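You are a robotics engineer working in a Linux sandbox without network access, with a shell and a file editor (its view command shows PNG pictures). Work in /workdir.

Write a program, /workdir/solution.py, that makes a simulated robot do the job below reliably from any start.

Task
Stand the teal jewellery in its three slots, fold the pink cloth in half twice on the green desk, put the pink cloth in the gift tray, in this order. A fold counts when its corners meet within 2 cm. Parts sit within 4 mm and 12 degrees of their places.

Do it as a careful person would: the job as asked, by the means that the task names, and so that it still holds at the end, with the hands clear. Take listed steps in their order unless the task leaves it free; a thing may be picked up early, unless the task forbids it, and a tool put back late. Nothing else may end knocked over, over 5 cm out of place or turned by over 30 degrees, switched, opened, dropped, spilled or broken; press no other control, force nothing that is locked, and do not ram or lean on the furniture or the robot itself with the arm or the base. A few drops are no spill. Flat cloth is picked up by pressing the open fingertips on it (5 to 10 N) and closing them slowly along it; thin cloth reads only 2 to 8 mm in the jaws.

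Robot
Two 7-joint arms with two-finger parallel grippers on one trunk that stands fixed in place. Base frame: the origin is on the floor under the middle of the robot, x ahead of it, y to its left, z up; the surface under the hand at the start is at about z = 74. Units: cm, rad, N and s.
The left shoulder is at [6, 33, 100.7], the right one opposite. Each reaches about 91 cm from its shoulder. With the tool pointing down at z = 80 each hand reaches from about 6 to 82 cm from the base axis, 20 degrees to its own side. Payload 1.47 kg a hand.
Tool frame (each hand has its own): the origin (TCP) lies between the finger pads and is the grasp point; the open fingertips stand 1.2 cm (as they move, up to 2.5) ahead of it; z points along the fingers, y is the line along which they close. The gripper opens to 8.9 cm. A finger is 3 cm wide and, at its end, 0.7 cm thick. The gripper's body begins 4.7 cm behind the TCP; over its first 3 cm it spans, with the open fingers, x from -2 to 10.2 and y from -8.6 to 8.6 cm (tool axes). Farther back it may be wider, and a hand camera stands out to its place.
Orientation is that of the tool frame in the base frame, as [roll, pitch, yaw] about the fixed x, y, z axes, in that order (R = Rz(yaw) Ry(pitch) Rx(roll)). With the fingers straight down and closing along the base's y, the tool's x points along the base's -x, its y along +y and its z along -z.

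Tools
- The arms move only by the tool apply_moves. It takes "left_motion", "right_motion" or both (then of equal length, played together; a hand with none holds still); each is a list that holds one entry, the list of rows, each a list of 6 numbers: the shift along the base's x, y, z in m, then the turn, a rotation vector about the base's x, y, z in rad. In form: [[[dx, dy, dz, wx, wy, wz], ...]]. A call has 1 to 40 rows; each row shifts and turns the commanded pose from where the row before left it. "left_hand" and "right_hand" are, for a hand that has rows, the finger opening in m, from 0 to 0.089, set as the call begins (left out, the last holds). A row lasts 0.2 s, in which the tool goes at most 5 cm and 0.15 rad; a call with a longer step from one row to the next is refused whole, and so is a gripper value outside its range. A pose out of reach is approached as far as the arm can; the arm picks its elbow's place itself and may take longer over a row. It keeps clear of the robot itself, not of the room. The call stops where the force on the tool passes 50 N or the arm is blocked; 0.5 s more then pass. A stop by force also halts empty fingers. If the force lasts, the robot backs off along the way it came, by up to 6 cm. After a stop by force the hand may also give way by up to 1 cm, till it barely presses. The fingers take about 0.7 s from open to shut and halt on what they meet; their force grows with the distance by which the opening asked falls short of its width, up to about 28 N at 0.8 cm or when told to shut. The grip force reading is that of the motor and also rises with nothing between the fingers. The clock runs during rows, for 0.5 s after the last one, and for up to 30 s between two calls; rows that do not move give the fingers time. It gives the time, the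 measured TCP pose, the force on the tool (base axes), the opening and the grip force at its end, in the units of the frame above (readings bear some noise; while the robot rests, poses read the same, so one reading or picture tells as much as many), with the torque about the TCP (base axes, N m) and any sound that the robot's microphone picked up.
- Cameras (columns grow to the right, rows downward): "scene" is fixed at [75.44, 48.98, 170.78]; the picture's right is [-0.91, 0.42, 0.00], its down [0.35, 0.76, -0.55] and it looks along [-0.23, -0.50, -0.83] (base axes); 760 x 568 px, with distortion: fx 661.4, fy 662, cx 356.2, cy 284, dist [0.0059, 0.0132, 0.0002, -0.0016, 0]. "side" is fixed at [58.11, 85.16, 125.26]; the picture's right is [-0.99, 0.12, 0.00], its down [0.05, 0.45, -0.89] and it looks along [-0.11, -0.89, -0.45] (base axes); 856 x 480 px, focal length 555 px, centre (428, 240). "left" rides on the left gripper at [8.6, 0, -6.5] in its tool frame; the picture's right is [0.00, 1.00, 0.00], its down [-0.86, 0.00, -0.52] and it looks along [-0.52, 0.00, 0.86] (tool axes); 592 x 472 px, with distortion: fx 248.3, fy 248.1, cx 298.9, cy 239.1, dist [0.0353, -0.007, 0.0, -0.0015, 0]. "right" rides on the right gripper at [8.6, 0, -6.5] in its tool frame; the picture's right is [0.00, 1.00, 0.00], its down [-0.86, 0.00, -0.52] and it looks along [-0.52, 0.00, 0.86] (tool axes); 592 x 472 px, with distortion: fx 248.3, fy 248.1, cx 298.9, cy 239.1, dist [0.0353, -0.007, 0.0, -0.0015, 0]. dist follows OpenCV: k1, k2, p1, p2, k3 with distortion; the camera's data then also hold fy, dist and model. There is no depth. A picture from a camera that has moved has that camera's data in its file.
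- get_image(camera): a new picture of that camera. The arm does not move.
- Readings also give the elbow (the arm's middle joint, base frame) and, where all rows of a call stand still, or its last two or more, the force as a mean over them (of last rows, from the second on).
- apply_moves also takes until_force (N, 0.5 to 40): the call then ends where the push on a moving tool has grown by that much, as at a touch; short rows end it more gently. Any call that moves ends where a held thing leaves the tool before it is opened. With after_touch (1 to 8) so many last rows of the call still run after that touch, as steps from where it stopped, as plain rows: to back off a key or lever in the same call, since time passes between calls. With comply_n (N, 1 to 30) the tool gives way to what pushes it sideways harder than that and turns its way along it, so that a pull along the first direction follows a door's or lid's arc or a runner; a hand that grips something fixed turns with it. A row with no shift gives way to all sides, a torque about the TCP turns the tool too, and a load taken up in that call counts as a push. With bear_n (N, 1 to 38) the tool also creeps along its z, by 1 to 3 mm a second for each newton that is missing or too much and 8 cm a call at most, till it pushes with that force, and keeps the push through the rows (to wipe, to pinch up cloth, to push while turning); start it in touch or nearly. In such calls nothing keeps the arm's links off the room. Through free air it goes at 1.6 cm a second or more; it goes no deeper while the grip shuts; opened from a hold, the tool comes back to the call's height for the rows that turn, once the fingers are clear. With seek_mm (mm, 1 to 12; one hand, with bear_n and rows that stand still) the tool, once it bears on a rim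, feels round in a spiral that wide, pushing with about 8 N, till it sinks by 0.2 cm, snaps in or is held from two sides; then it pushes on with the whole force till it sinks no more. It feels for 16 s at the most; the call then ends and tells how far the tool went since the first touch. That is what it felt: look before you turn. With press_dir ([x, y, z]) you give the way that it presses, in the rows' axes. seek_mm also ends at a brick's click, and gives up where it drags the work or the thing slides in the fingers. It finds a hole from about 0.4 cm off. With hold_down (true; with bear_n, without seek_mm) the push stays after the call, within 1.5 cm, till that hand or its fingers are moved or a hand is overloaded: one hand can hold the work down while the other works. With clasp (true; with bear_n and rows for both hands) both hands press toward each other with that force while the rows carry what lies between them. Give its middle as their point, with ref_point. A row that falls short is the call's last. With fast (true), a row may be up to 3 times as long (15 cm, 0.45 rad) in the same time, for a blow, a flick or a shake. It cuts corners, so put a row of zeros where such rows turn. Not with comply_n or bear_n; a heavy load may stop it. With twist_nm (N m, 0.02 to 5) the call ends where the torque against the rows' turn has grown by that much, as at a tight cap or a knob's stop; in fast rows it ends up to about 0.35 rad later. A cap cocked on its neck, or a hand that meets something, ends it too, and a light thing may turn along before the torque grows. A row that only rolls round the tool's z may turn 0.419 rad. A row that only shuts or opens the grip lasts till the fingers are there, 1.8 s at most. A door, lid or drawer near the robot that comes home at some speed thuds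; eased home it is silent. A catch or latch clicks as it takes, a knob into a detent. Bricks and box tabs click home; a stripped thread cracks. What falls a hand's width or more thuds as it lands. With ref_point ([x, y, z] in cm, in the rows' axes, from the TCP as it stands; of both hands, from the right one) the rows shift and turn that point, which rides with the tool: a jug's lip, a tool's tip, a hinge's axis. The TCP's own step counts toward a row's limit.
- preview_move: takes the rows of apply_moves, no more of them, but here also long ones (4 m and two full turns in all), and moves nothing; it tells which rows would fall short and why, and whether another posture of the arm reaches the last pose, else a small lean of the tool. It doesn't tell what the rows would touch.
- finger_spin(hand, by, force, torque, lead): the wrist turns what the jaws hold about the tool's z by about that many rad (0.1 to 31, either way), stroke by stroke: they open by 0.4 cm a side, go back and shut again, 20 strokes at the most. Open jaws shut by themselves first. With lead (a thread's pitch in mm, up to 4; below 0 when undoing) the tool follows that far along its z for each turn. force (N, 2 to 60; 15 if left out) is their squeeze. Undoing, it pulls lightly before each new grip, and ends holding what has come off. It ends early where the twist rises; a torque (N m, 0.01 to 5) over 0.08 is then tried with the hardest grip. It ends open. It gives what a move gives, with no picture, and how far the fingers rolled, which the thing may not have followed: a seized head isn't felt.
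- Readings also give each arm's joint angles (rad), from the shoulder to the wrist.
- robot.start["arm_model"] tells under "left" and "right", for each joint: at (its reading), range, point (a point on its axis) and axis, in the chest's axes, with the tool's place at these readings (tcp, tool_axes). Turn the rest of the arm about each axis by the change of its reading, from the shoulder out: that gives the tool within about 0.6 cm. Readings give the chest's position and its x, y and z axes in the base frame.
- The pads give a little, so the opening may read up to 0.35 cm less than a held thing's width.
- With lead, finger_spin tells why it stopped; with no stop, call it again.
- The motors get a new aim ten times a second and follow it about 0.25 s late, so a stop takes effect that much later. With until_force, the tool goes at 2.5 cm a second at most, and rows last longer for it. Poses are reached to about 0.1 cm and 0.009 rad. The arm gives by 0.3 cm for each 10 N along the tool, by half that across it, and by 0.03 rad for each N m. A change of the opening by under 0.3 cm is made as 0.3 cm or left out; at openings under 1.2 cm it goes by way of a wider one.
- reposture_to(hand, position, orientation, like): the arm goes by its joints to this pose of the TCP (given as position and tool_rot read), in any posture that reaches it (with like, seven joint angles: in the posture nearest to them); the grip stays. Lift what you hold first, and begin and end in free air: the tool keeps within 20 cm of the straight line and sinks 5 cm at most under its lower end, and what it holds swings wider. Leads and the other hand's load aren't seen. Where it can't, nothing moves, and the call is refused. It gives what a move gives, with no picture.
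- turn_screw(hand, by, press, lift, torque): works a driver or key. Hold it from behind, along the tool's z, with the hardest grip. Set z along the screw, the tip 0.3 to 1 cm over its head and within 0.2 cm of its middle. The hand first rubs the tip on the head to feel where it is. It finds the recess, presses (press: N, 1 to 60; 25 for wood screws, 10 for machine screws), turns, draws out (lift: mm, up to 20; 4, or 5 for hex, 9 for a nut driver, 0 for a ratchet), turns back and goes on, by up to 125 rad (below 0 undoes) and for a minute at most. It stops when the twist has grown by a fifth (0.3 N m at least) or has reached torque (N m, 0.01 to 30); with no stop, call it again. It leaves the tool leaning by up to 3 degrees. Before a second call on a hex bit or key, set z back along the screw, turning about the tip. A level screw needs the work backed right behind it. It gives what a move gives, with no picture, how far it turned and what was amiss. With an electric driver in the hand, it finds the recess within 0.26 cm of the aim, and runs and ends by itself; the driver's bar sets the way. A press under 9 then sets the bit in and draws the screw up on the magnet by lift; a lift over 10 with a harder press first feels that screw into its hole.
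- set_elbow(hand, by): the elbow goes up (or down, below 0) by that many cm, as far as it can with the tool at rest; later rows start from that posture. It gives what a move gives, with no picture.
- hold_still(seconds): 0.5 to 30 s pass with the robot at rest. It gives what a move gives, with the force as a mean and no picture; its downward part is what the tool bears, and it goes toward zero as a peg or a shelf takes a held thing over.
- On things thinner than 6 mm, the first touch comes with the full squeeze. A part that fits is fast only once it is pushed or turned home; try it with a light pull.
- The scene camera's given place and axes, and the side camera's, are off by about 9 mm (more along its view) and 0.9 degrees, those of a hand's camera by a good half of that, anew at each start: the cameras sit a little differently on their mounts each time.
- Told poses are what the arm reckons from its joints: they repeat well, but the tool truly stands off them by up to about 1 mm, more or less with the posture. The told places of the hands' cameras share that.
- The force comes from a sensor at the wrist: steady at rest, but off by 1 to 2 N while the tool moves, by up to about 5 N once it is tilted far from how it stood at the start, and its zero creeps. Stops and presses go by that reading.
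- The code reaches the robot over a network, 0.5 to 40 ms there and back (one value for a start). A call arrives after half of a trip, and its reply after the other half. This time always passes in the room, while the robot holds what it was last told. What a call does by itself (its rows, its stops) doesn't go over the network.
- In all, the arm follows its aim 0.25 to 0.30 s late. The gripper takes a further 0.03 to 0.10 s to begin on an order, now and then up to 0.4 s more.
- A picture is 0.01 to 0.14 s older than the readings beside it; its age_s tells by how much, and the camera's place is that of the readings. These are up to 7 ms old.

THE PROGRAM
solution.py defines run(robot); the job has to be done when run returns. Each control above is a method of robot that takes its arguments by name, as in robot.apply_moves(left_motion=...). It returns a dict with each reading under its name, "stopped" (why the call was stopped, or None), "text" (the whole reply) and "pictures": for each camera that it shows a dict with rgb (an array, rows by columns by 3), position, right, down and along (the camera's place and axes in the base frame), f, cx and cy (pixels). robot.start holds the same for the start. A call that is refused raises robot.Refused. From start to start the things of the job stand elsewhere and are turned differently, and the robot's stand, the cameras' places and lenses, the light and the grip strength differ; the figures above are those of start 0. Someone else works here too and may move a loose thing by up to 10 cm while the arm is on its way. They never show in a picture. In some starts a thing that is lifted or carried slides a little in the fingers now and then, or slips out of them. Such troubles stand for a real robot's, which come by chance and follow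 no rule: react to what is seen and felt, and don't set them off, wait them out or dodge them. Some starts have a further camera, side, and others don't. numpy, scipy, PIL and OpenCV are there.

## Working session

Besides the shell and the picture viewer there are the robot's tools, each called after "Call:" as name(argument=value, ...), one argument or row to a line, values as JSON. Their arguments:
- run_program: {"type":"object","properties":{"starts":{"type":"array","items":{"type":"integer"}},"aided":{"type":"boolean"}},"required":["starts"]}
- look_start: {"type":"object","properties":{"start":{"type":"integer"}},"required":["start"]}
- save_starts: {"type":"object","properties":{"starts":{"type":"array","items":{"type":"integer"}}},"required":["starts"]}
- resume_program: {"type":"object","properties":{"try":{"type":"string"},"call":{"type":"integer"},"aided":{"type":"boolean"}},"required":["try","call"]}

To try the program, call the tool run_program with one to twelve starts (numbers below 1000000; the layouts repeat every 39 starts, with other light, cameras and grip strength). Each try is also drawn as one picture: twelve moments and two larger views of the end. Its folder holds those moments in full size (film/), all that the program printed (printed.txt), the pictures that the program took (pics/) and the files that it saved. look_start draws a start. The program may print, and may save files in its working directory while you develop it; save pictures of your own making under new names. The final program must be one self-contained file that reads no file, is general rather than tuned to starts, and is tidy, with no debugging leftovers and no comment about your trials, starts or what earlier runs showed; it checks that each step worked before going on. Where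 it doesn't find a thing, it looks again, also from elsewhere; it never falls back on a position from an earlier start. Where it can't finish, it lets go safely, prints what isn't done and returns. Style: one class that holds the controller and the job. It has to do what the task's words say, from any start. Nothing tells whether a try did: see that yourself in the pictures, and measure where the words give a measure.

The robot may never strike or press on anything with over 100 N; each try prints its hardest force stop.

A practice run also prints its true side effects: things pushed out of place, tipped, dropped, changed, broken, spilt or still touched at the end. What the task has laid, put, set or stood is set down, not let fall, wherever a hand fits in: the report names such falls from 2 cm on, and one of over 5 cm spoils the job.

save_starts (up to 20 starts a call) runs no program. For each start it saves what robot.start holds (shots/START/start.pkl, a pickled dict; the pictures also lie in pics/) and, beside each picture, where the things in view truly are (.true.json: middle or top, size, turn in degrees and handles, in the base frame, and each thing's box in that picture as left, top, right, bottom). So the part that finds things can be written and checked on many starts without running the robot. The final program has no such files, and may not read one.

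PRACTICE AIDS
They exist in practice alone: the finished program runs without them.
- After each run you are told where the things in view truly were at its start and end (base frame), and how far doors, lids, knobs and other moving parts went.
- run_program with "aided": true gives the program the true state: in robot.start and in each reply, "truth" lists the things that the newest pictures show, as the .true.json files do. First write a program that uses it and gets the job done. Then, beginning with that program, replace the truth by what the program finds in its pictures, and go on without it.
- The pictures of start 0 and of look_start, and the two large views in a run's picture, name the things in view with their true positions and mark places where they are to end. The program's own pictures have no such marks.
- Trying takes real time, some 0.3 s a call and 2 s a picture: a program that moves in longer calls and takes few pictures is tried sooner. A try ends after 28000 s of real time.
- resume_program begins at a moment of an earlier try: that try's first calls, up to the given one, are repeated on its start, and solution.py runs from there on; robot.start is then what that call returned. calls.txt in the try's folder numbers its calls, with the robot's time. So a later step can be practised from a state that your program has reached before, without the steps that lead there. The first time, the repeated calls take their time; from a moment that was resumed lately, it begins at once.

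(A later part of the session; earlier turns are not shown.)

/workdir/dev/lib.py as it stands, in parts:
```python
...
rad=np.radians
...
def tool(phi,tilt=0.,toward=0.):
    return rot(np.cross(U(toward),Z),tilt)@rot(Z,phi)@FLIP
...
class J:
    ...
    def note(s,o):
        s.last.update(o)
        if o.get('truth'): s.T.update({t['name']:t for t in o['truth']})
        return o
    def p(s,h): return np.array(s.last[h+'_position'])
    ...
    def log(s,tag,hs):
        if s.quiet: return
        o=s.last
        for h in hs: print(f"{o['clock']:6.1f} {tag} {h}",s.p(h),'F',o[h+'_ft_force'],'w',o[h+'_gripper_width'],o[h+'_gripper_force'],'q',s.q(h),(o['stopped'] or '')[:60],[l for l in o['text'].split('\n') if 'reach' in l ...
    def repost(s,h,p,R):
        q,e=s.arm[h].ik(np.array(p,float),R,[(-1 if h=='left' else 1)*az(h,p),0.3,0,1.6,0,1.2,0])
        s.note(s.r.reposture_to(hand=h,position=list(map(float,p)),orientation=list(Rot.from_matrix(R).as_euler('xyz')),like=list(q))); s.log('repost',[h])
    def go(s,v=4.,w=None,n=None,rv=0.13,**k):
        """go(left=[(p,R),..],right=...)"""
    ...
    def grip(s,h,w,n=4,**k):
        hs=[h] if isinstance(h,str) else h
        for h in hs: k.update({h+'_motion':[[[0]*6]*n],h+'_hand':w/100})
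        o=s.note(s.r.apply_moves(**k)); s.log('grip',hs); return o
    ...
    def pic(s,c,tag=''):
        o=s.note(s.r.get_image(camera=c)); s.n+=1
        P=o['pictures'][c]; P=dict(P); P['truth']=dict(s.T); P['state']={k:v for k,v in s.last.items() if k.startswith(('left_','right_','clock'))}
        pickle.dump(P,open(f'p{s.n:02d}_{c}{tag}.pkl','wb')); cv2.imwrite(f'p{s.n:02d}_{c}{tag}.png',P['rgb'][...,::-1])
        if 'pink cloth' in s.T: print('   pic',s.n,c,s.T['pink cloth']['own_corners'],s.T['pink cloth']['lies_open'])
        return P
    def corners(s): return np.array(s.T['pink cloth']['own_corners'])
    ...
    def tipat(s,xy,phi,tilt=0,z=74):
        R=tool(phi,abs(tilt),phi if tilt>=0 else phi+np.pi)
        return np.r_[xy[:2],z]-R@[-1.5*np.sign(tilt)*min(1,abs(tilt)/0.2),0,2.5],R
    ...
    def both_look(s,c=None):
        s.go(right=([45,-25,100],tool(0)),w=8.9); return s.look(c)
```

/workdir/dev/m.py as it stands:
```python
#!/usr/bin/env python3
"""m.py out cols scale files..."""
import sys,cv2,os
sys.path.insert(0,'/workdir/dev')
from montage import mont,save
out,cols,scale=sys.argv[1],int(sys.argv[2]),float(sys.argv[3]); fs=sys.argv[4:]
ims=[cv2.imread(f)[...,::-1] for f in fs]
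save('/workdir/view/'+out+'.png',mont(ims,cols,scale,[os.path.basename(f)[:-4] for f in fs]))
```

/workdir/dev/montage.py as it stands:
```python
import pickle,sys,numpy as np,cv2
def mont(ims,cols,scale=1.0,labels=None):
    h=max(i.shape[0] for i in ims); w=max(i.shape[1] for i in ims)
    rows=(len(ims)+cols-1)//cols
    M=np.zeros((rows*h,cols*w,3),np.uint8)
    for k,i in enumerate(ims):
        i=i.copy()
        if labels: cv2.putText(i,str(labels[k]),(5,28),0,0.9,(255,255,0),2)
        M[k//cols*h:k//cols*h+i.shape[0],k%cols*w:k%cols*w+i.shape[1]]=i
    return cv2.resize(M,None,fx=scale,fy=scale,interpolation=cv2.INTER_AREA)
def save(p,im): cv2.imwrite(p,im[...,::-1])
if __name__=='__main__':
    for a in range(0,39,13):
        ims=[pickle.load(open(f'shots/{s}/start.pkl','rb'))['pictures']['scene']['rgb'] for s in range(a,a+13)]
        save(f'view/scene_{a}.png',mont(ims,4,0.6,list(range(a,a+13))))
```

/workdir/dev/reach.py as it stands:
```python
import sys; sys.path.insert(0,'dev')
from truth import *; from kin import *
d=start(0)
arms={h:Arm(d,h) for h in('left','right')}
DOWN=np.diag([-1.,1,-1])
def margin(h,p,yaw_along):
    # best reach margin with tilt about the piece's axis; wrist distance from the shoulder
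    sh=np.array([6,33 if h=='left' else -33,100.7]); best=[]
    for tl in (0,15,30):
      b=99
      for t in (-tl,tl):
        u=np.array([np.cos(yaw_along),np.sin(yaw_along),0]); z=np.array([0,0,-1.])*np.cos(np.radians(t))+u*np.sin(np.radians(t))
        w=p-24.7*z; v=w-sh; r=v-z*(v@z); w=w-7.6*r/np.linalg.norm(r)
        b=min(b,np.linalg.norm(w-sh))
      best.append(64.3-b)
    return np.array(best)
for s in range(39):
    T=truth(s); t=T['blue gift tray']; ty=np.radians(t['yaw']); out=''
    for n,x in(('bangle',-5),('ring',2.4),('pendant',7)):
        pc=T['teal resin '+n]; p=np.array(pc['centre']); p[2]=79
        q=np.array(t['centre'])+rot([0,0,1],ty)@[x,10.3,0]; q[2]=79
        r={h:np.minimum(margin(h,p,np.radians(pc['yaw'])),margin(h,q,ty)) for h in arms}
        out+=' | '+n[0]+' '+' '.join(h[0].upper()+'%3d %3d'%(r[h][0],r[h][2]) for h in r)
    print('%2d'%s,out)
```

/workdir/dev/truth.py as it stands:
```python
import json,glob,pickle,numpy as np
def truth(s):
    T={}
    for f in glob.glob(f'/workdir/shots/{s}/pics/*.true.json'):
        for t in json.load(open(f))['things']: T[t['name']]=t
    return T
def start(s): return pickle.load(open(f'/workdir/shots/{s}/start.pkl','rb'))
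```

View /workdir/start0/pics/000_scene.png

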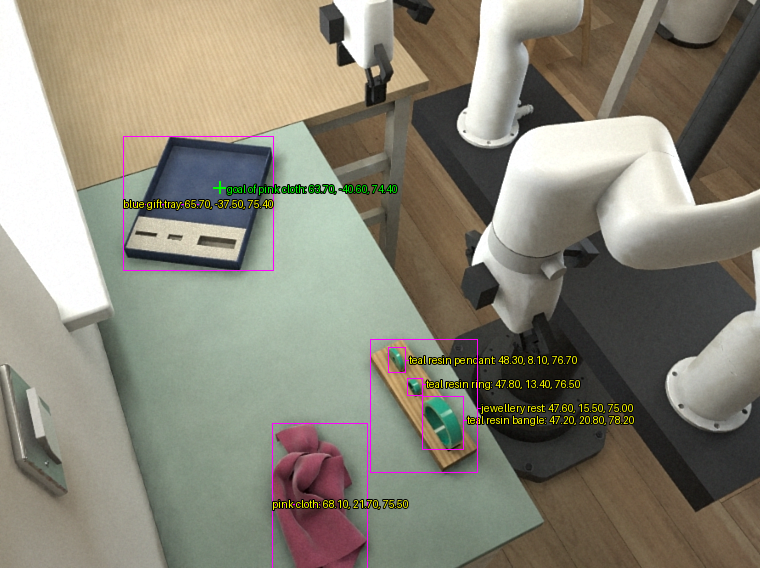

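View /workdir/start0/pics/000_side.png

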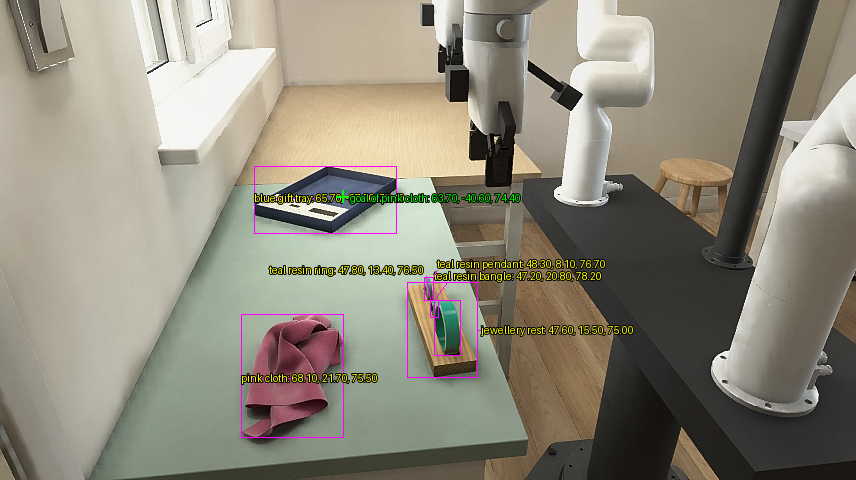

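```bash
cd /workdir; python3 dev/reach.py; python3 - <<'E'
import sys; sys.path.insert(0,'dev')
from truth import *
for s in range(39):
    T=truth(s); d=T['green desk']; t=T['blue gift tray']; r=T['jewellery rest']; c=T.get('pink cloth')
    print(s,'desk',d['top'][:2],'front',round(d['top'][0]-24,1),'y',round(d['top'][1]-43.7,1),round(d['top'][1]+43.7,1),'tray',t['centre'][:2],t['yaw'],'rest',r['centre'][:2],r['yaw'],'cloth',c['centre'][:2] if c else None)
E
```

```text
 0  | b L-13  -2 R  4  12 | r L-20  -9 R  4  13 | p L-24 -13 R  0   9
 1  | b L-22 -18 R  2  12 | r L-19 -17 R  8  18 | p L-18 -17 R 12  22
 2  | b L-27 -20 R  4  11 | r L-22 -16 R  9  16 | p L-20 -14 R 12  18
 3  | b L  3  12 R 14  22 | r L -2   6 R 19  27 | p L -6   3 R 17  27
 4  | b L  1   3 R  7  18 | r L  0   2 R 14  25 | p L -2   1 R 17  28
 5  | b L-34 -28 R 11  13 | r L-31 -21 R 12  12 | p L-27 -17 R 13  12
 6  | b L-18  -7 R  0   9 | r L-11   0 R  6  15 | p L -7   3 R 10  19
 7  | b L  2   3 R -1   8 | r L  0   3 R  5  15 | p L  0   2 R  9  19
 8  | b L-10   1 R  0  10 | r L-17  -6 R  7  15 | p L-22 -10 R  5  12
 9  | b L -9  -9 R -2   6 | r L -9 -10 R  3  10 | p L -9  -9 R  5  13
10  | b L-18 -12 R 15  19 | r L-14  -8 R 17  20 | p L-12  -7 R 19  20
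11  | b L-12 -13 R 11  20 | r L-13 -12 R 17  25 | p L-13 -12 R 21  28
12  | b L -5   0 R  2  10 | r L -9  -3 R  7  15 | p L-12  -5 R  8  18
13  | b L-10  -3 R-12  -1 | r L-15  -7 R -4   5 | p L-18 -10 R  0  10
14  | b L -8   2 R -1   5 | r L-15  -4 R -1   3 | p L-20  -9 R -4   1
15  | b L -9  -2 R  3   9 | r L-14  -6 R  8   9 | p L-17  -9 R  9   8
16  | b L -9   0 R  1  12 | r L -2   7 R  9  20 | p L  1  11 R 14  25
17  | b L-10  -1 R  3  12 | r L -4   3 R  9  18 | p L -1   5 R 13  22
18  | b L-13 -11 R  1   7 | r L-15 -12 R  5  10 | p L-17 -13 R  7  11
19  | b L-29 -30 R  6  13 | r L-30 -30 R 10  16 | p L-30 -29 R 13  18
20  | b L-15  -5 R -1   8 | r L -9   0 R  5  15 | p L -5   3 R 10  19
21  | b L  0   3 R -2   6 | r L  2   5 R  3  12 | p L  3   6 R  7  15
22  | b L-12  -6 R -2   2 | r L -8  -3 R  0   3 | p L -6  -1 R  2   4
23  | b L -1   7 R  7  15 | r L  4  12 R 12  20 | p L  7  15 R 16  23
24  | b L -7  -4 R 15  17 | r L-10  -6 R 17  17 | p L-12  -7 R 13  16
25  | b L-22 -11 R 23  27 | r L-15  -4 R 26  28 | p L-10   0 R 27  28
26  | b L 14  24 R  4  13 | r L  8  18 R  9  18 | p L  4  14 R 13  21
27  | b L 10  17 R 11  19 | r L  5  13 R 16  23 | p L  1  10 R 19  25
28  | b L-10  -2 R  5   6 | r L-15  -7 R  6   5 | p L-18 -10 R  6   5
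29  | b L-19 -15 R  8  12 | r L-16 -12 R 11  14 | p L-15 -11 R 13  15
30  | b L-15 -14 R 11  20 | r L-14 -15 R 17  25 | p L-14 -15 R 21  28
31  | b L -3   4 R  6  16 | r L -8   0 R 13  23 | p L-12  -3 R 12  23
32  | b L-21 -10 R  5  12 | r L-14  -3 R 10  17 | p L-10   1 R 13  19
33  | b L-14 -12 R -3   6 | r L-15 -13 R  2  12 | p L-17 -14 R  7  16
34  | b L-10   0 R  6  14 | r L-18  -6 R  8  15 | p L-22 -11 R  5  12
35  | b L  0   6 R -2   0 | r L -3   3 R  0   1 | p L -6   0 R -2   2
36  | b L-16  -5 R  2  11 | r L -9   2 R  8  16 | p L -4   6 R 12  20
37  | b L  1  11 R  8  14 | r L -5   4 R  8  16 | p L -9   0 R  4  13
38  | b L-14  -5 R 24  32 | r L -8   0 R 30  35 | p L -5   3 R 33  36
0 desk [64.9, -6.2] front 40.9 y -49.9 37.5 tray [65.7, -37.5] -33.0 rest [47.6, 15.5] -85.0 cloth [68.1, 21.7]
1 desk [64.9, -11.2] front 40.9 y -54.9 32.5 tray [66.0, -23.7] -151.0 rest [53.2, 11.4] -114.0 cloth [68.4, 13.4]
2 desk [59.9, -6.2] front 35.9 y -49.9 37.5 tray [57.7, -38.3] 175.0 rest [46.0, 17.0] -80.0 cloth [66.3, 12.3]
3 desk [54.9, -11.2] front 30.9 y -54.9 32.5 tray [50.3, -32.3] -14.0 rest [37.5, 10.3] -84.0 cloth [61.0, 11.0]
4 desk [54.9, -16.2] front 30.9 y -59.9 27.5 tray [55.5, -31.8] 21.0 rest [43.6, 12.6] -112.0 cloth [55.7, 1.5]
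5 desk [64.9, -21.2] front 40.9 y -64.9 22.5 tray [66.2, -60.1] 92.0 rest [50.9, 5.3] -56.0 cloth [70.9, 4.3]
6 desk [64.9, -6.2] front 40.9 y -49.9 37.5 tray [68.4, -20.3] 155.0 rest [46.2, 21.3] -94.0 cloth [73.1, 15.8]
7 desk [59.9, -6.2] front 35.9 y -49.9 37.5 tray [58.6, -27.6] 28.0 rest [49.2, 19.8] -100.0 cloth [63.7, 19.6]
8 desk [59.9, -6.2] front 35.9 y -49.9 37.5 tray [60.4, -35.5] -46.0 rest [49.5, 17.2] -104.0 cloth [70.5, 16.6]
9 desk [74.9, -1.2] front 50.9 y -44.9 42.5 tray [73.8, -28.4] 50.0 rest [55.8, 16.7] -91.0 cloth [76.6, 14.3]
10 desk [59.9, -21.2] front 35.9 y -64.9 22.5 tray [53.7, -29.6] -178.0 rest [48.7, 0.8] -71.0 cloth [59.9, 8.0]
11 desk [49.9, -6.2] front 25.9 y -49.9 37.5 tray [52.9, -24.8] -137.0 rest [42.8, 9.5] -92.0 cloth [56.4, 11.7]
12 desk [59.9, -6.2] front 35.9 y -49.9 37.5 tray [63.0, -35.0] 7.0 rest [50.8, 14.6] -89.0 cloth [60.2, 16.7]
13 desk [74.9, -6.2] front 50.9 y -49.9 37.5 tray [65.6, -38.8] 0.0 rest [63.3, 21.4] -122.0 cloth [74.1, 12.8]
14 desk [64.9, -11.2] front 40.9 y -54.9 32.5 tray [68.5, -22.3] -48.0 rest [51.5, 20.0] -76.0 cloth [72.5, 18.4]
15 desk [54.9, -6.2] front 30.9 y -49.9 37.5 tray [57.6, -24.9] -89.0 rest [40.5, 21.7] -77.0 cloth [57.7, 21.4]
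16 desk [54.9, -11.2] front 30.9 y -54.9 32.5 tray [56.1, -21.0] 147.0 rest [43.1, 20.3] -115.0 cloth [52.6, 14.9]
17 desk [59.9, -6.2] front 35.9 y -49.9 37.5 tray [57.3, -35.6] 78.0 rest [43.5, 19.2] -94.0 cloth [65.1, 17.6]
18 desk [64.9, -6.2] front 40.9 y -49.9 37.5 tray [63.5, -18.6] -112.0 rest [49.6, 15.4] -97.0 cloth [69.9, 17.9]
19 desk [59.9, -16.2] front 35.9 y -59.9 27.5 tray [60.0, -41.0] -141.0 rest [46.0, 5.2] -118.0 cloth [65.9, 0.9]
20 desk [59.9, -6.2] front 35.9 y -49.9 37.5 tray [55.1, -28.1] 153.0 rest [47.1, 21.6] -99.0 cloth [61.1, 21.4]
21 desk [59.9, -6.2] front 35.9 y -49.9 37.5 tray [55.6, -29.7] 59.0 rest [43.6, 26.2] -85.0 cloth [60.0, 23.4]
22 desk [74.9, -11.2] front 50.9 y -54.9 32.5 tray [72.6, -28.4] 76.0 rest [64.2, 9.5] -76.0 cloth [81.5, 13.7]
23 desk [59.9, -6.2] front 35.9 y -49.9 37.5 tray [60.0, -20.7] 90.0 rest [44.2, 13.8] -85.0 cloth [62.6, 13.8]
24 desk [59.9, -16.2] front 35.9 y -59.9 27.5 tray [60.5, -39.6] 18.0 rest [45.5, 4.9] -56.0 cloth [64.7, 2.7]
25 desk [54.9, -21.2] front 30.9 y -64.9 22.5 tray [54.5, -44.8] 107.0 rest [41.5, -3.3] -70.0 cloth [59.4, -0.1]
26 desk [54.9, -6.2] front 30.9 y -49.9 37.5 tray [49.5, -17.7] -14.0 rest [38.4, 21.5] -80.0 cloth [61.8, 19.8]
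27 desk [49.9, -6.2] front 25.9 y -49.9 37.5 tray [44.6, -28.1] -8.0 rest [35.6, 15.0] -73.0 cloth [54.7, 21.5]
28 desk [59.9, -16.2] front 35.9 y -59.9 27.5 tray [60.8, -22.6] -87.0 rest [46.8, 10.8] -66.0 cloth [64.2, 14.6]
29 desk [59.9, -6.2] front 35.9 y -49.9 37.5 tray [59.0, -27.1] -165.0 rest [48.6, 11.3] -68.0 cloth [63.3, 14.2]
30 desk [54.9, -6.2] front 30.9 y -49.9 37.5 tray [50.4, -29.4] -149.0 rest [38.9, 12.5] -84.0 cloth [55.0, 20.1]
31 desk [59.9, -11.2] front 35.9 y -54.9 32.5 tray [56.5, -36.9] -7.0 rest [46.7, 12.0] -107.0 cloth [61.5, 12.1]
32 desk [64.9, -11.2] front 40.9 y -54.9 32.5 tray [67.2, -30.1] 136.0 rest [47.8, 14.3] -84.0 cloth [68.6, 6.0]
33 desk [59.9, -6.2] front 35.9 y -49.9 37.5 tray [59.2, -22.8] -121.0 rest [52.2, 20.6] -98.0 cloth [69.1, 20.6]
34 desk [64.9, -16.2] front 40.9 y -59.9 27.5 tray [60.5, -36.4] -45.0 rest [50.2, 10.1] -93.0 cloth [64.5, 7.3]
35 desk [69.9, -6.2] front 45.9 y -49.9 37.5 tray [71.8, -16.5] 21.0 rest [57.7, 18.6] -62.0 cloth [72.9, 22.4]
36 desk [64.9, -6.2] front 40.9 y -49.9 37.5 tray [65.5, -24.6] 135.0 rest [45.6, 18.5] -88.0 cloth [67.6, 22.8]
37 desk [64.9, -11.2] front 40.9 y -54.9 32.5 tray [61.4, -23.9] -18.0 rest [48.6, 10.0] -72.0 cloth [74.1, 11.9]
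38 desk [49.9, -16.2] front 25.9 y -59.9 27.5 tray [49.5, -44.7] 74.0 rest [34.0, -0.2] -83.0 cloth [56.4, 4.6]
```

```bash
cd /workdir; cat > solution.py <<'E'
import sys; sys.path.insert(0,'/workdir/dev')
from lib import *
def run(robot):
    j=J(robot); j.pic('scene'); C=j.corners(); print(C)
    w=3; t0=rad(35)
    # corners: 0 near right, 1 far right, 2 far left, 3 near left
    g={'right':C[1][:2]+[-0.9,0.7+w/2],'left':C[2][:2]+[-0.9,-0.7-w/2]}
    for h in g:
        c,R=j.tipat(g[h],0,t0)
        j.go(**{h:[(c+[-2,0,5],R),(c+[0,0,0.8],R)]},w=w)
        j.go(**{h:(c-[0,0,1.5],R)},v=0.5,until_force=2)
        j.note(robot.apply_moves(**{h+'_motion':[[[0]*6]*3]},bear_n=7,press_dir=[0,0,-1]))
        j.grip(h,0.6,n=3,bear_n=7,press_dir=[0,0,-1]); j.grip(h,0,n=2)
        inw=np.array([0,1 if h=='right' else -1,0])
        j.go(**{h:(j.p(h)+[0,0,0.5]+inw*1.5,None)})
        j.pic(h)
    e={'right':C[0][:2]+[0.5,0.7+w],'left':C[3][:2]+[0.5,-0.7-w]}
    s0={'right':g['right']+[0,1.5],'left':g['left']-[0,1.5]}
    P={h:[] for h in g}
    for t in np.linspace(0,1,13)[1:]:
        for h in g:
            u=(1-np.cos(np.pi*t))/2
            P[h].append(j.tipat(s0[h]+(e[h]-s0[h])*u,0,t0+rad(25)*u,74.6+9*np.sin(np.pi*t)))
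    j.go(v=1.5,**{h:P[h][:6] for h in P}); j.pic('side')
    j.go(v=1.5,**{h:P[h][6:] for h in P}); j.pic('side'); j.pic('left'); j.pic('right')
    j.grip(['left','right'],3,n=3); j.pic('left'); j.pic('right')
    j.go(v=1.5,**{h:(j.p(h)+[-3,0,4],None) for h in P})
    j.go(**{h:(j.p(h)+[0,0,12],None) for h in P})
    j.both_look(np.array([64,15])); j.pic('side')
E
```

```text
(no output)
```

Call:
resume_program(
  try="014_start0",
  call=144,
  aided=true,
)

```text
start 0: the program ran to its end; ended at 280 s after 30 calls; force stops 0; side effects: none; picture: runs/017_start0/film.png
truly, at the start (base frame, cm): blue gift tray middle [65.7, -37.5, 75.4], turned -33.0 degrees; teal resin bangle middle [47.2, 20.8, 78.2], turned 95.0 degrees; teal resin ring middle [47.8, 13.4, 76.5], turned 95.0 degrees; teal resin pendant middle [48.3, 8.1, 76.7], turned 95.0 degrees; pink cloth middle [68.1, 21.7, 75.5], its own corners [[70.0, 11.8, 74.1], [63.8, 19.8, 74.2], [74.2, 33.5, 74.4], [70.9, 28.4, 74.6]], 25% lying open; green desk top [64.9, -6.2, 74.0], turned -90.0 degrees; gift tray top [63.7, -40.6, 74.4], turned -33.0 degrees; jewellery rest middle [47.6, 15.5, 75.0], turned -85.0 degrees
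truly, at the end (base frame, cm): blue gift tray middle [65.7, -37.5, 75.4], turned -33.0 degrees; teal resin bangle middle [45.5, -10.9, 78.2], turned 90.0 degrees; teal resin ring middle [45.5, -18.3, 76.5], turned 90.0 degrees; teal resin pendant middle [45.5, -23.8, 76.7], turned 90.0 degrees; pink cloth middle [60.6, 14.4, 74.4], its own corners [[53.9, 1.1, 74.1], [57.5, 4.2, 76.0], [57.5, 28.2, 76.1], [57.4, 29.0, 75.1]], 44% lying open; green desk top [64.9, -6.2, 74.0], turned -90.0 degrees; gift tray top [63.7, -40.6, 74.4], turned -33.0 degrees; jewellery rest middle [45.4, -16.3, 75.0], turned -90.0 degrees
, [84.5, 24.9, 74.2], [57.8, 29.0, 75.3]] 0.89
 264.6 go right [81.25  3.83 77.93] F [-0.8, -0.3, 0.6] w 0.16 27.8 q [ 0.58  1.47 -0.32  0.45 -0.05  0.7   0.67]  ['right hand out of reach, approached as far as the arm can: row 2 (row 2: the arm is stretched; short by 1.1 cm and 0.0 rad)']
 264.6 go left [81.94 24.78 78.48] F [-0.5, 0.1, -1.2] w 0.16 28.3 q [ 0.22  0.95 -0.13  1.44  0.02  0.16  0.16]  ['right hand out of reach, approached as far as the arm can: row 2 (row 2: the arm is stretched; short by 1.1 cm and 0.0 rad)']
   pic 4 side [[55.4, 0.9, 74.1], [83.3, 3.1, 74.4], [83.9, 24.8, 75.4], [57.8, 29.0, 75.3]] 0.89
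 270.4 go right [53.85  4.21 77.19] F [-0.4, -0.3, 1.1] w 0.16 28.2 q [ 1.88  1.3  -1.1   2.17  0.07 -0.2   1.42]  []
 270.4 go left [54.46 25.35 77.13] F [-0.9, -0.1, -1.5] w 0.16 27.6 q [ 0.55  0.79 -0.25  2.6   0.23 -1.22  0.26]  []
   pic 5 side [[53.9, 1.1, 74.2], [57.0, 3.7, 74.6], [57.5, 25.3, 75.0], [57.5, 28.9, 75.2]] 0.44
   pic 6 left [[53.9, 1.1, 74.2], [57.0, 3.7, 74.6], [57.5, 25.3, 75.0], [57.5, 28.9, 75.3]] 0.44
   pic 7 right [[53.9, 1.1, 74.2], [57.0, 3.7, 74.6], [57.5, 25.3, 75.0], [57.5, 28.9, 75.3]] 0.44
 272.1 grip left [54.46 25.34 77.14] F [-0.7, 0.1, -1.5] w 2.96 0.0 q [ 0.55  0.79 -0.25  2.6   0.23 -1.22  0.26]  []
 272.1 grip right [53.86  4.2  77.19] F [-0.4, -0.3, 1.1] w 2.96 0.2 q [ 1.88  1.3  -1.1   2.17  0.07 -0.2   1.42]  []
   pic 8 left [[53.9, 1.1, 74.1], [57.5, 4.3, 76.0], [58.0, 27.7, 75.1], [57.4, 29.0, 75.1]] 0.44
   pic 9 right [[53.9, 1.1, 74.1], [57.5, 4.3, 75.9], [58.0, 27.7, 75.1], [57.4, 29.0, 75.1]] 0.44
 273.6 go right [50.9   4.23 81.14] F [-0.4, -0.4, 1.0] w 2.96 0.0 q [ 2.01  1.2  -1.17  2.28  0.06 -0.15  1.38]  []
 273.6 go left [51.48 25.37 81.16] F [-0.9, -0.2, -1.5] w 2.96 0.0 q [ 0.58  0.61 -0.26  2.76  0.26 -1.21  0.22]  []
 275.5 go right [50.8   4.32 93.08] F [-0.3, -0.7, 0.9] w 2.96 0.2 q [ 2.16  0.94 -1.41  2.32 -0.01  0.01  1.18]  []
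 275.5 go left [51.5  25.37 93.14] F [-0.7, -0.2, -1.6] w 2.96 0.1 q [ 0.69  0.01 -0.29  2.86  0.48 -0.81 -0.14]  []
 277.9 go right [ 45.02 -25.01  99.97] F [0.0, -0.2, 1.1] w 8.84 0.0 q [ 2.52  0.36 -2.42  2.21  0.26  1.22 -0.02]  []
 279.8 go left [ 50.02  14.99 100.04] F [-0.2, -0.1, -1.0] w 8.89 0.1 q [ 0.73  0.11 -0.18  1.83  2.79 -0.78 -2.38]  []
   pic 10 left [[53.9, 1.1, 74.1], [57.5, 4.2, 76.0], [57.5, 28.2, 76.1], [57.4, 29.0, 75.1]] 0.44
   pic 11 side [[53.9, 1.1, 74.1], [57.5, 4.2, 76.0], [57.5, 28.2, 76.1], [57.4, 29.0, 75.1]] 0.44
```

```bash
cd /workdir/runs/017_start0; cat printed.txt | cut -c1-220 | head -24; python3 ../../dev/m.py a 3 0.7 p02_right.png p03_left.png p04_side.png p05_side.png p06_left.png p07_right.png p08_left.png p10_left.png p11_side.png
```

```text
   pic 1 scene [[54.8, 0.6, 74.1], [83.0, 1.2, 74.1], [83.5, 28.6, 74.3], [55.4, 29.0, 75.3]] 0.95
[[54.8  0.6 74.1]
 [83.   1.2 74.1]
 [83.5 28.6 74.3]
 [55.4 29.  75.3]]
 243.9 go right [81.42  3.32 78.37] F [-0.5, -0.5, 0.8] w 2.96 0.1 q [ 0.53  1.48 -0.1   0.39 -0.3   0.76  0.72]  ['right hand out of reach, approached as far as the arm can: row 19 (row 19: the arm is stretched; short b
 245.3 go right [81.4   3.21 77.61] F [-0.6, -0.1, 0.8] w 2.96 0.0 q [ 0.56  1.48 -0.26  0.43 -0.13  0.72  0.68]  ['right hand out of reach, approached as far as the arm can: row 3 (row 3: the arm is stretched; short by 
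 252.4 grip right [81.45  3.35 77.07] F [-0.1, -0.4, 7.2] w 0.57 0.1 q [ 0.56  1.5  -0.26  0.42 -0.12  0.7   0.69]  []
 253.5 grip right [81.39  3.43 77.06] F [0.2, 0.7, 6.7] w 0.16 27.8 q [ 0.56  1.5  -0.26  0.41 -0.12  0.71  0.68]  []
 254.3 go right [81.39  3.45 77.06] F [-0.3, 0.5, 6.2] w 0.16 27.5 q [ 0.56  1.51 -0.26  0.4  -0.12  0.71  0.68]  ['right hand out of reach, approached as far as the arm can: row 1 (row 1: the arm is stretched; short by 
   pic 2 right [[55.1, 0.3, 74.1], [83.0, 2.1, 74.1], [84.1, 28.2, 74.7], [55.8, 28.6, 75.3]] 0.93
 257.2 go left [82.42 26.41 77.72] F [-0.4, -0.2, -1.1] w 3.04 0.0 q [ 0.16  0.97 -0.1   1.41  0.02  0.15  0.12]  []
 258.6 go left [82.44 26.36 76.99] F [-0.5, 0.0, -0.3] w 3.04 0.0 q [ 0.17  0.99 -0.1   1.41  0.02  0.14  0.12] stopped in row 4 (left hand): the force on the tool changed  []
 261.5 grip left [82.63 25.91 76.99] F [-1.2, -3.1, 6.9] w 0.57 1.5 q [ 0.17  0.99 -0.09  1.4   0.02  0.13  0.12]  []
 262.6 grip left [82.66 25.8  76.98] F [-0.8, -3.8, 6.7] w 0.16 27.0 q [ 0.16  1.   -0.08  1.4   0.02  0.13  0.11]  []
 263.4 go left [82.52 24.96 76.96] F [-0.2, 0.7, 2.7] w 0.16 27.8 q [ 0.2   1.   -0.11  1.39  0.02  0.15  0.14]  []
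   pic 3 left [[55.4, 0.9, 74.1], [83.0, 2.1, 74.1], [84.5, 24.9, 74.2], [57.8, 29.0, 75.3]] 0.89
 264.6 go right [81.25  3.83 77.93] F [-0.8, -0.3, 0.6] w 0.16 27.8 q [ 0.58  1.47 -0.32  0.45 -0.05  0.7   0.67]  ['right hand out of reach, approached as far as the arm can: row 2 (row 2: the arm is stretched; short by
 264.6 go left [81.94 24.78 78.48] F [-0.5, 0.1, -1.2] w 0.16 28.3 q [ 0.22  0.95 -0.13  1.44  0.02  0.16  0.16]  ['right hand out of reach, approached as far as the arm can: row 2 (row 2: the arm is stretched; short by 
   pic 4 side [[55.4, 0.9, 74.1], [83.3, 3.1, 74.4], [83.9, 24.8, 75.4], [57.8, 29.0, 75.3]] 0.89
 270.4 go right [53.85  4.21 77.19] F [-0.4, -0.3, 1.1] w 0.16 28.2 q [ 1.88  1.3  -1.1   2.17  0.07 -0.2   1.42]  []
 270.4 go left [54.46 25.35 77.13] F [-0.9, -0.1, -1.5] w 0.16 27.6 q [ 0.55  0.79 -0.25  2.6   0.23 -1.22  0.26]  []
   pic 5 side [[53.9, 1.1, 74.2], [57.0, 3.7, 74.6], [57.5, 25.3, 75.0], [57.5, 28.9, 75.2]] 0.44
   pic 6 left [[53.9, 1.1, 74.2], [57.0, 3.7, 74.6], [57.5, 25.3, 75.0], [57.5, 28.9, 75.3]] 0.44
```

View /workdir/view/a.png

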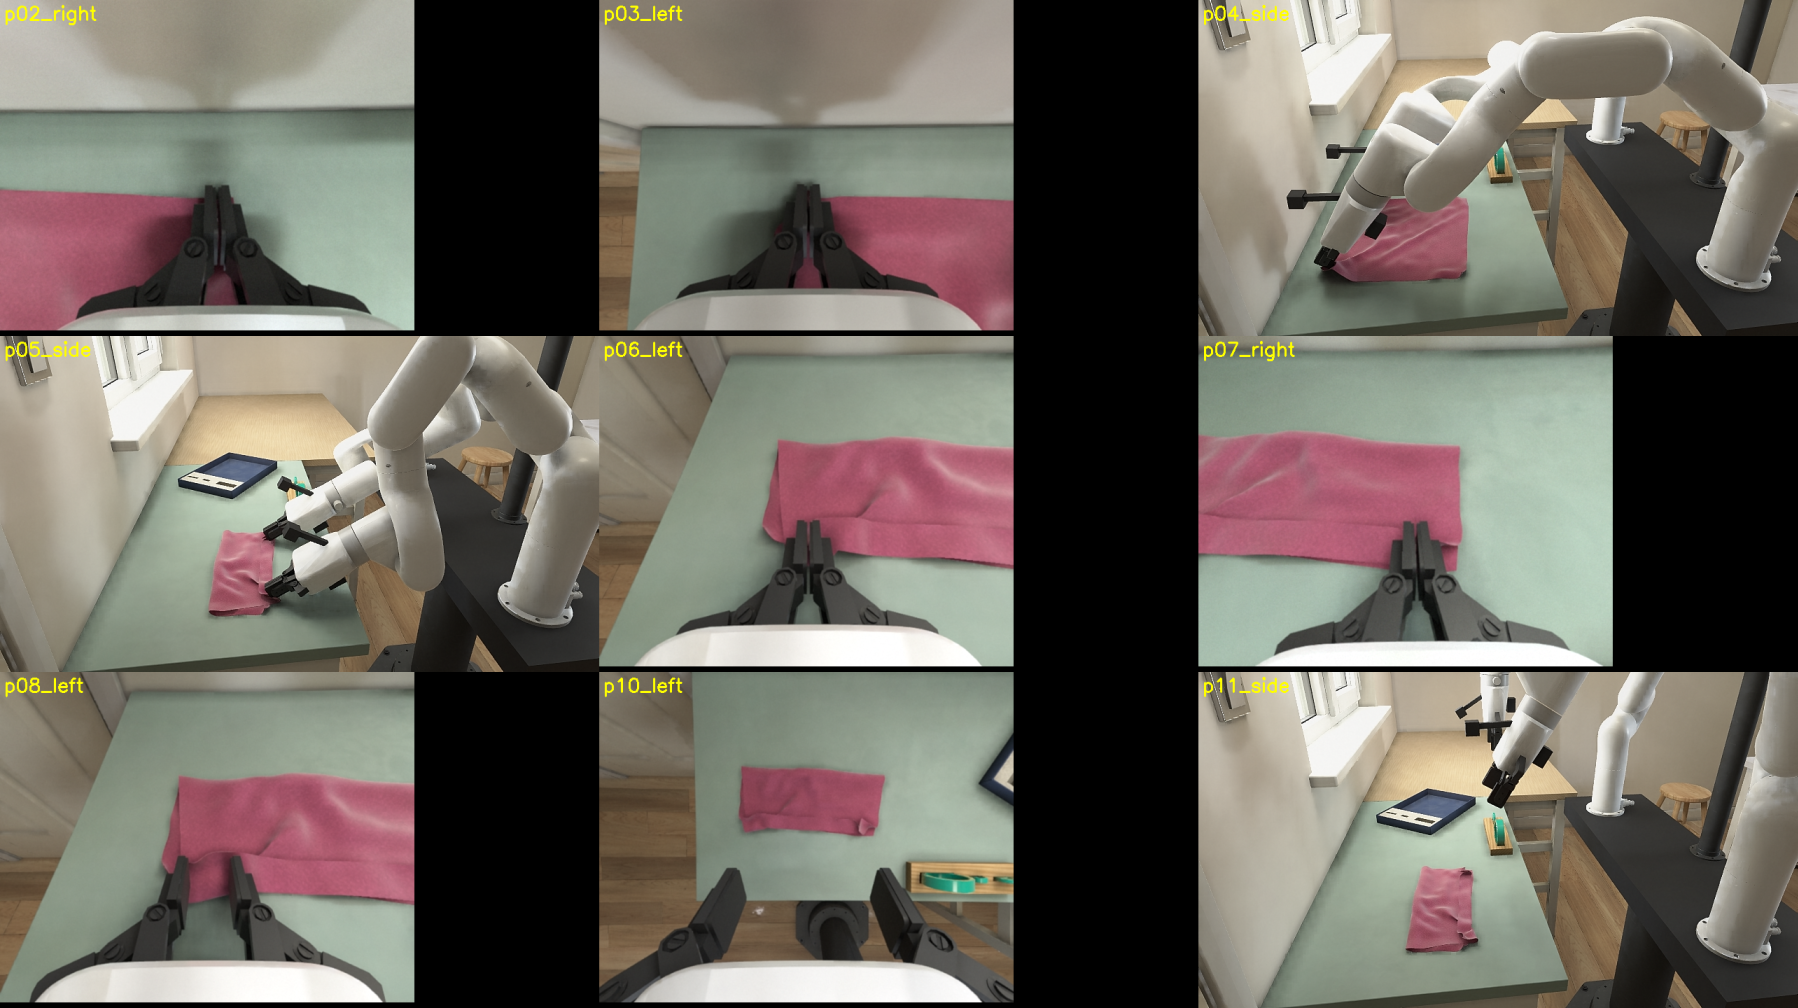

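```bash
cd /workdir; tail -3 runs/017_start0/calls.txt | cut -c1-200; cat > solution.py <<'E'
import sys; sys.path.insert(0,'/workdir/dev')
from lib import *
def run(robot):
    j=J(robot); j.quiet=True
    j.repost('left',[55,25,95],tool(rad(-20)))
    def trial(h,xy,phi,w,f,tilt):
        c,R=j.tipat(xy,rad(phi),rad(tilt))
        j.go(**{h:[(c+[0,0,4],R),(c+[0,0,1.0],R)]},w=w)
        j.go(**{h:(c-[0,0,1.5],R)},v=0.5,until_force=2)
        j.note(robot.apply_moves(**{h+'_motion':[[[0]*6]*3]},bear_n=f,press_dir=[0,0,-1]))
        j.grip(h,0.9,n=2,bear_n=f,press_dir=[0,0,-1])
        j.grip(h,0,n=2); W=j.last[h+'_gripper_width'],j.last[h+'_gripper_force']
        p=j.p(h)
        j.go(**{h:(p+[0,0,3],None)}); W2=j.last[h+'_gripper_width'],j.last[h+'_gripper_force']
        j.pic('side')
        print('TRIAL',h,xy,'w',w,'f',f,'tilt',tilt,'->',W,W2,p)
        j.go(**{h:(p+[0,0,0.3],None)})
        j.grip(h,w,n=2); j.go(**{h:(c+[0,0,5],R)})
    trial('left',[62,22],0,3,7,0)
    trial('left',[62,16],0,5,7,0)
    trial('left',[62,9],0,4,14,0)
    trial('left',[62,26.5],0,3,7,0)
    trial('left',[66,15],0,3,7,20)
    j.both_look(np.array([64,15]))
E
```

```text
172 279.8 s apply_moves
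173 279.8 s get_image
174 279.9 s get_image
```

Call:
resume_program(
  try="017_start0",
  call=174,
  aided=true,
)

```text
start 0: the program ran to its end; ended at 354 s after 54 calls; force stops 0; side effects: none; picture: runs/018_start0/film.png
truly, at the start (base frame, cm): blue gift tray middle [65.7, -37.5, 75.4], turned -33.0 degrees; teal resin bangle middle [47.2, 20.8, 78.2], turned 95.0 degrees; teal resin ring middle [47.8, 13.4, 76.5], turned 95.0 degrees; teal resin pendant middle [48.3, 8.1, 76.7], turned 95.0 degrees; pink cloth middle [68.1, 21.7, 75.5], its own corners [[70.0, 11.8, 74.1], [63.8, 19.8, 74.2], [74.2, 33.5, 74.4], [70.9, 28.4, 74.6]], 25% lying open; green desk top [64.9, -6.2, 74.0], turned -90.0 degrees; gift tray top [63.7, -40.6, 74.4], turned -33.0 degrees; jewellery rest middle [47.6, 15.5, 75.0], turned -85.0 degrees
truly, at the end (base frame, cm): blue gift tray middle [65.7, -37.5, 75.4], turned -33.0 degrees; teal resin bangle middle [45.5, -10.9, 78.2], turned 90.0 degrees; teal resin ring middle [45.5, -18.3, 76.5], turned 90.0 degrees; teal resin pendant middle [45.5, -23.8, 76.7], turned 90.0 degrees; pink cloth middle [62.7, 15.2, 74.5], its own corners [[57.2, 2.6, 74.1], [59.7, 5.7, 77.1], [60.1, 28.2, 75.5], [59.7, 29.2, 75.1]], 40% lying open; green desk top [64.9, -6.2, 74.0], turned -90.0 degrees; gift tray top [63.7, -40.6, 74.4], turned -33.0 degrees; jewellery rest middle [45.4, -16.3, 75.0], turned -90.0 degrees
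   pic 1 side [[54.2, 1.4, 74.1], [57.7, 4.5, 75.9], [57.6, 27.1, 75.1], [57.3, 28.8, 75.2]] 0.4
TRIAL left [62, 22] w 3 f 7 tilt 0 -> (0.16, 12.2) (0.16, 12.0) [62.14 21.89 76.6 ]
   pic 2 side [[55.6, 3.9, 74.1], [58.9, 7.3, 76.2], [56.4, 26.3, 76.0], [57.0, 27.7, 75.2]] 0.36
TRIAL left [62, 16] w 5 f 7 tilt 0 -> (0.29, 17.3) (0.21, 27.4) [62.16 15.93 76.6 ]
   pic 3 side [[55.8, 4.0, 74.1], [57.9, 6.2, 77.5], [56.7, 26.8, 75.7], [57.0, 28.2, 75.2]] 0.37
TRIAL left [62, 9] w 4 f 14 tilt 0 -> (0.31, 28.1) (0.31, 27.7) [62.42  8.93 76.59]
   pic 4 side [[56.2, 2.7, 74.1], [58.4, 5.6, 77.2], [57.2, 27.9, 76.9], [57.3, 29.2, 75.2]] 0.39
TRIAL left [62, 26.5] w 3 f 7 tilt 0 -> (0.83, 3.1) (0.21, 16.7) [62.23 26.39 76.62]
   pic 5 side [[57.2, 2.6, 74.1], [59.8, 5.7, 77.1], [60.1, 28.0, 75.7], [59.8, 29.0, 75.1]] 0.39
TRIAL left [66, 15] w 3 f 7 tilt 20 -> (0.23, 28.1) (0.23, 28.2) [66.75 14.77 76.9 ]
   pic 6 left [[57.2, 2.6, 74.1], [59.7, 5.7, 77.1], [60.1, 28.2, 75.5], [59.7, 29.2, 75.1]] 0.4
```

```bash
cd /workdir/runs/018_start0; python3 - <<'E'
import cv2,sys
sys.path.insert(0,'/workdir/dev')
from montage import *
ims=[cv2.resize(cv2.imread(f'p0{i}_side.png')[230:430,230:490,::-1],None,fx=2.4,fy=2.4,interpolation=cv2.INTER_CUBIC) for i in range(1,6)]+[cv2.resize(cv2.imread('p06_left.png')[90:290,140:400,::-1],None,fx=2.4,fy=2.4,interpolation=cv2.INTER_CUBIC)]
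save('/workdir/view/a.png',mont(ims,3))
E
```

```text
(no output)
```

View /workdir/view/a.png

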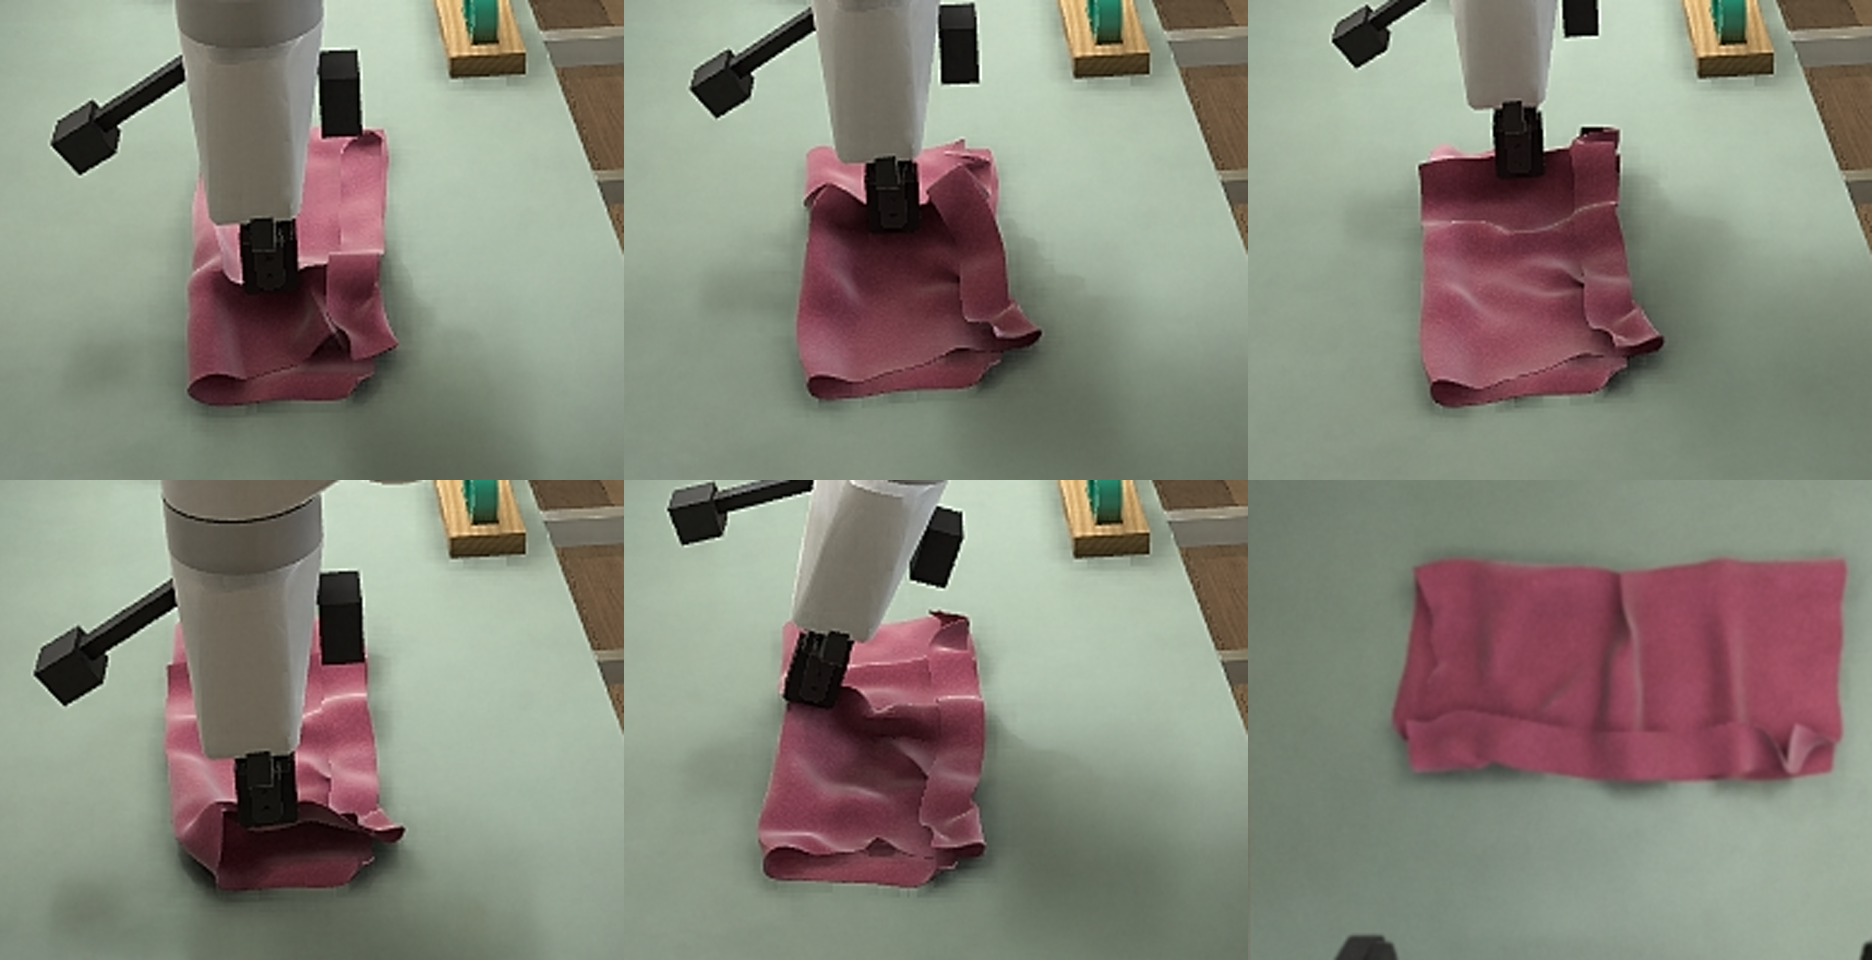

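```bash
cd /workdir; cat >> dev/lib.py <<'E'
    def press_pinch(s,h,xy,phi,w=4,f=7,tilt=0,mid=0.9,hi=5):
        c,R=s.tipat(xy,phi,tilt)
        s.go(**{h:[(c+[0,0,hi],R),(c+[0,0,1.0],R)]},w=w)
        s.go(**{h:(c-[0,0,1.5],R)},v=0.5,until_force=2)
        s.note(s.r.apply_moves(**{h+'_motion':[[[0]*6]*3]},bear_n=f,press_dir=[0,0,-1]))
        s.grip(h,mid,n=2,bear_n=f,press_dir=[0,0,-1]); s.grip(h,0,n=3)
        print('PINCH',h,xy,s.p(h),s.last[h+'_gripper_width'],s.last[h+'_gripper_force'])
        s.go(**{h:(s.p(h)+[0,0,0.6],None)})
E
cat > solution.py <<'E'
import sys; sys.path.insert(0,'/workdir/dev')
from lib import *
def run(robot):
    j=J(robot); j.pic('scene'); C=j.corners(); print(C)
    j.repost('left',[55,30,95],tool(rad(90)))
    j.repost('right',[55,-10,95],tool(rad(-90)))
    g={'right':(C[0]+C[1])[:2]/2+[0,2.0],'left':(C[2]+C[3])[:2]/2-[0,2.0]}
    ph={'left':rad(90),'right':rad(-90)}; tl=rad(-20)
    for h in g: j.press_pinch(h,g[h],ph[h],4,7,tl)
    j.pic('left'); j.pic('right')
    def mv(pts,**k): j.go(**{h:[j.tipat([x,g[h][1]],ph[h],tl,z) for x,z in pts] for h in g},**k)
    mv([(67,91)],v=2); j.pic('side')
    mv([(38,91),(38,77)],v=3); j.pic('side')
    mv([(48,76)],v=1.5); j.pic('side')
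    mv([(58,75.5),(60,74.6)],v=1.5); j.pic('side'); j.pic('left')
    j.grip(['left','right'],2.5,n=3); j.pic('side')
    mv([(64,74.8),(65,85)],v=1.5)
    j.pic('side')
    j.both_look(np.array([54,15]))
E
```

```text
(no output)
```

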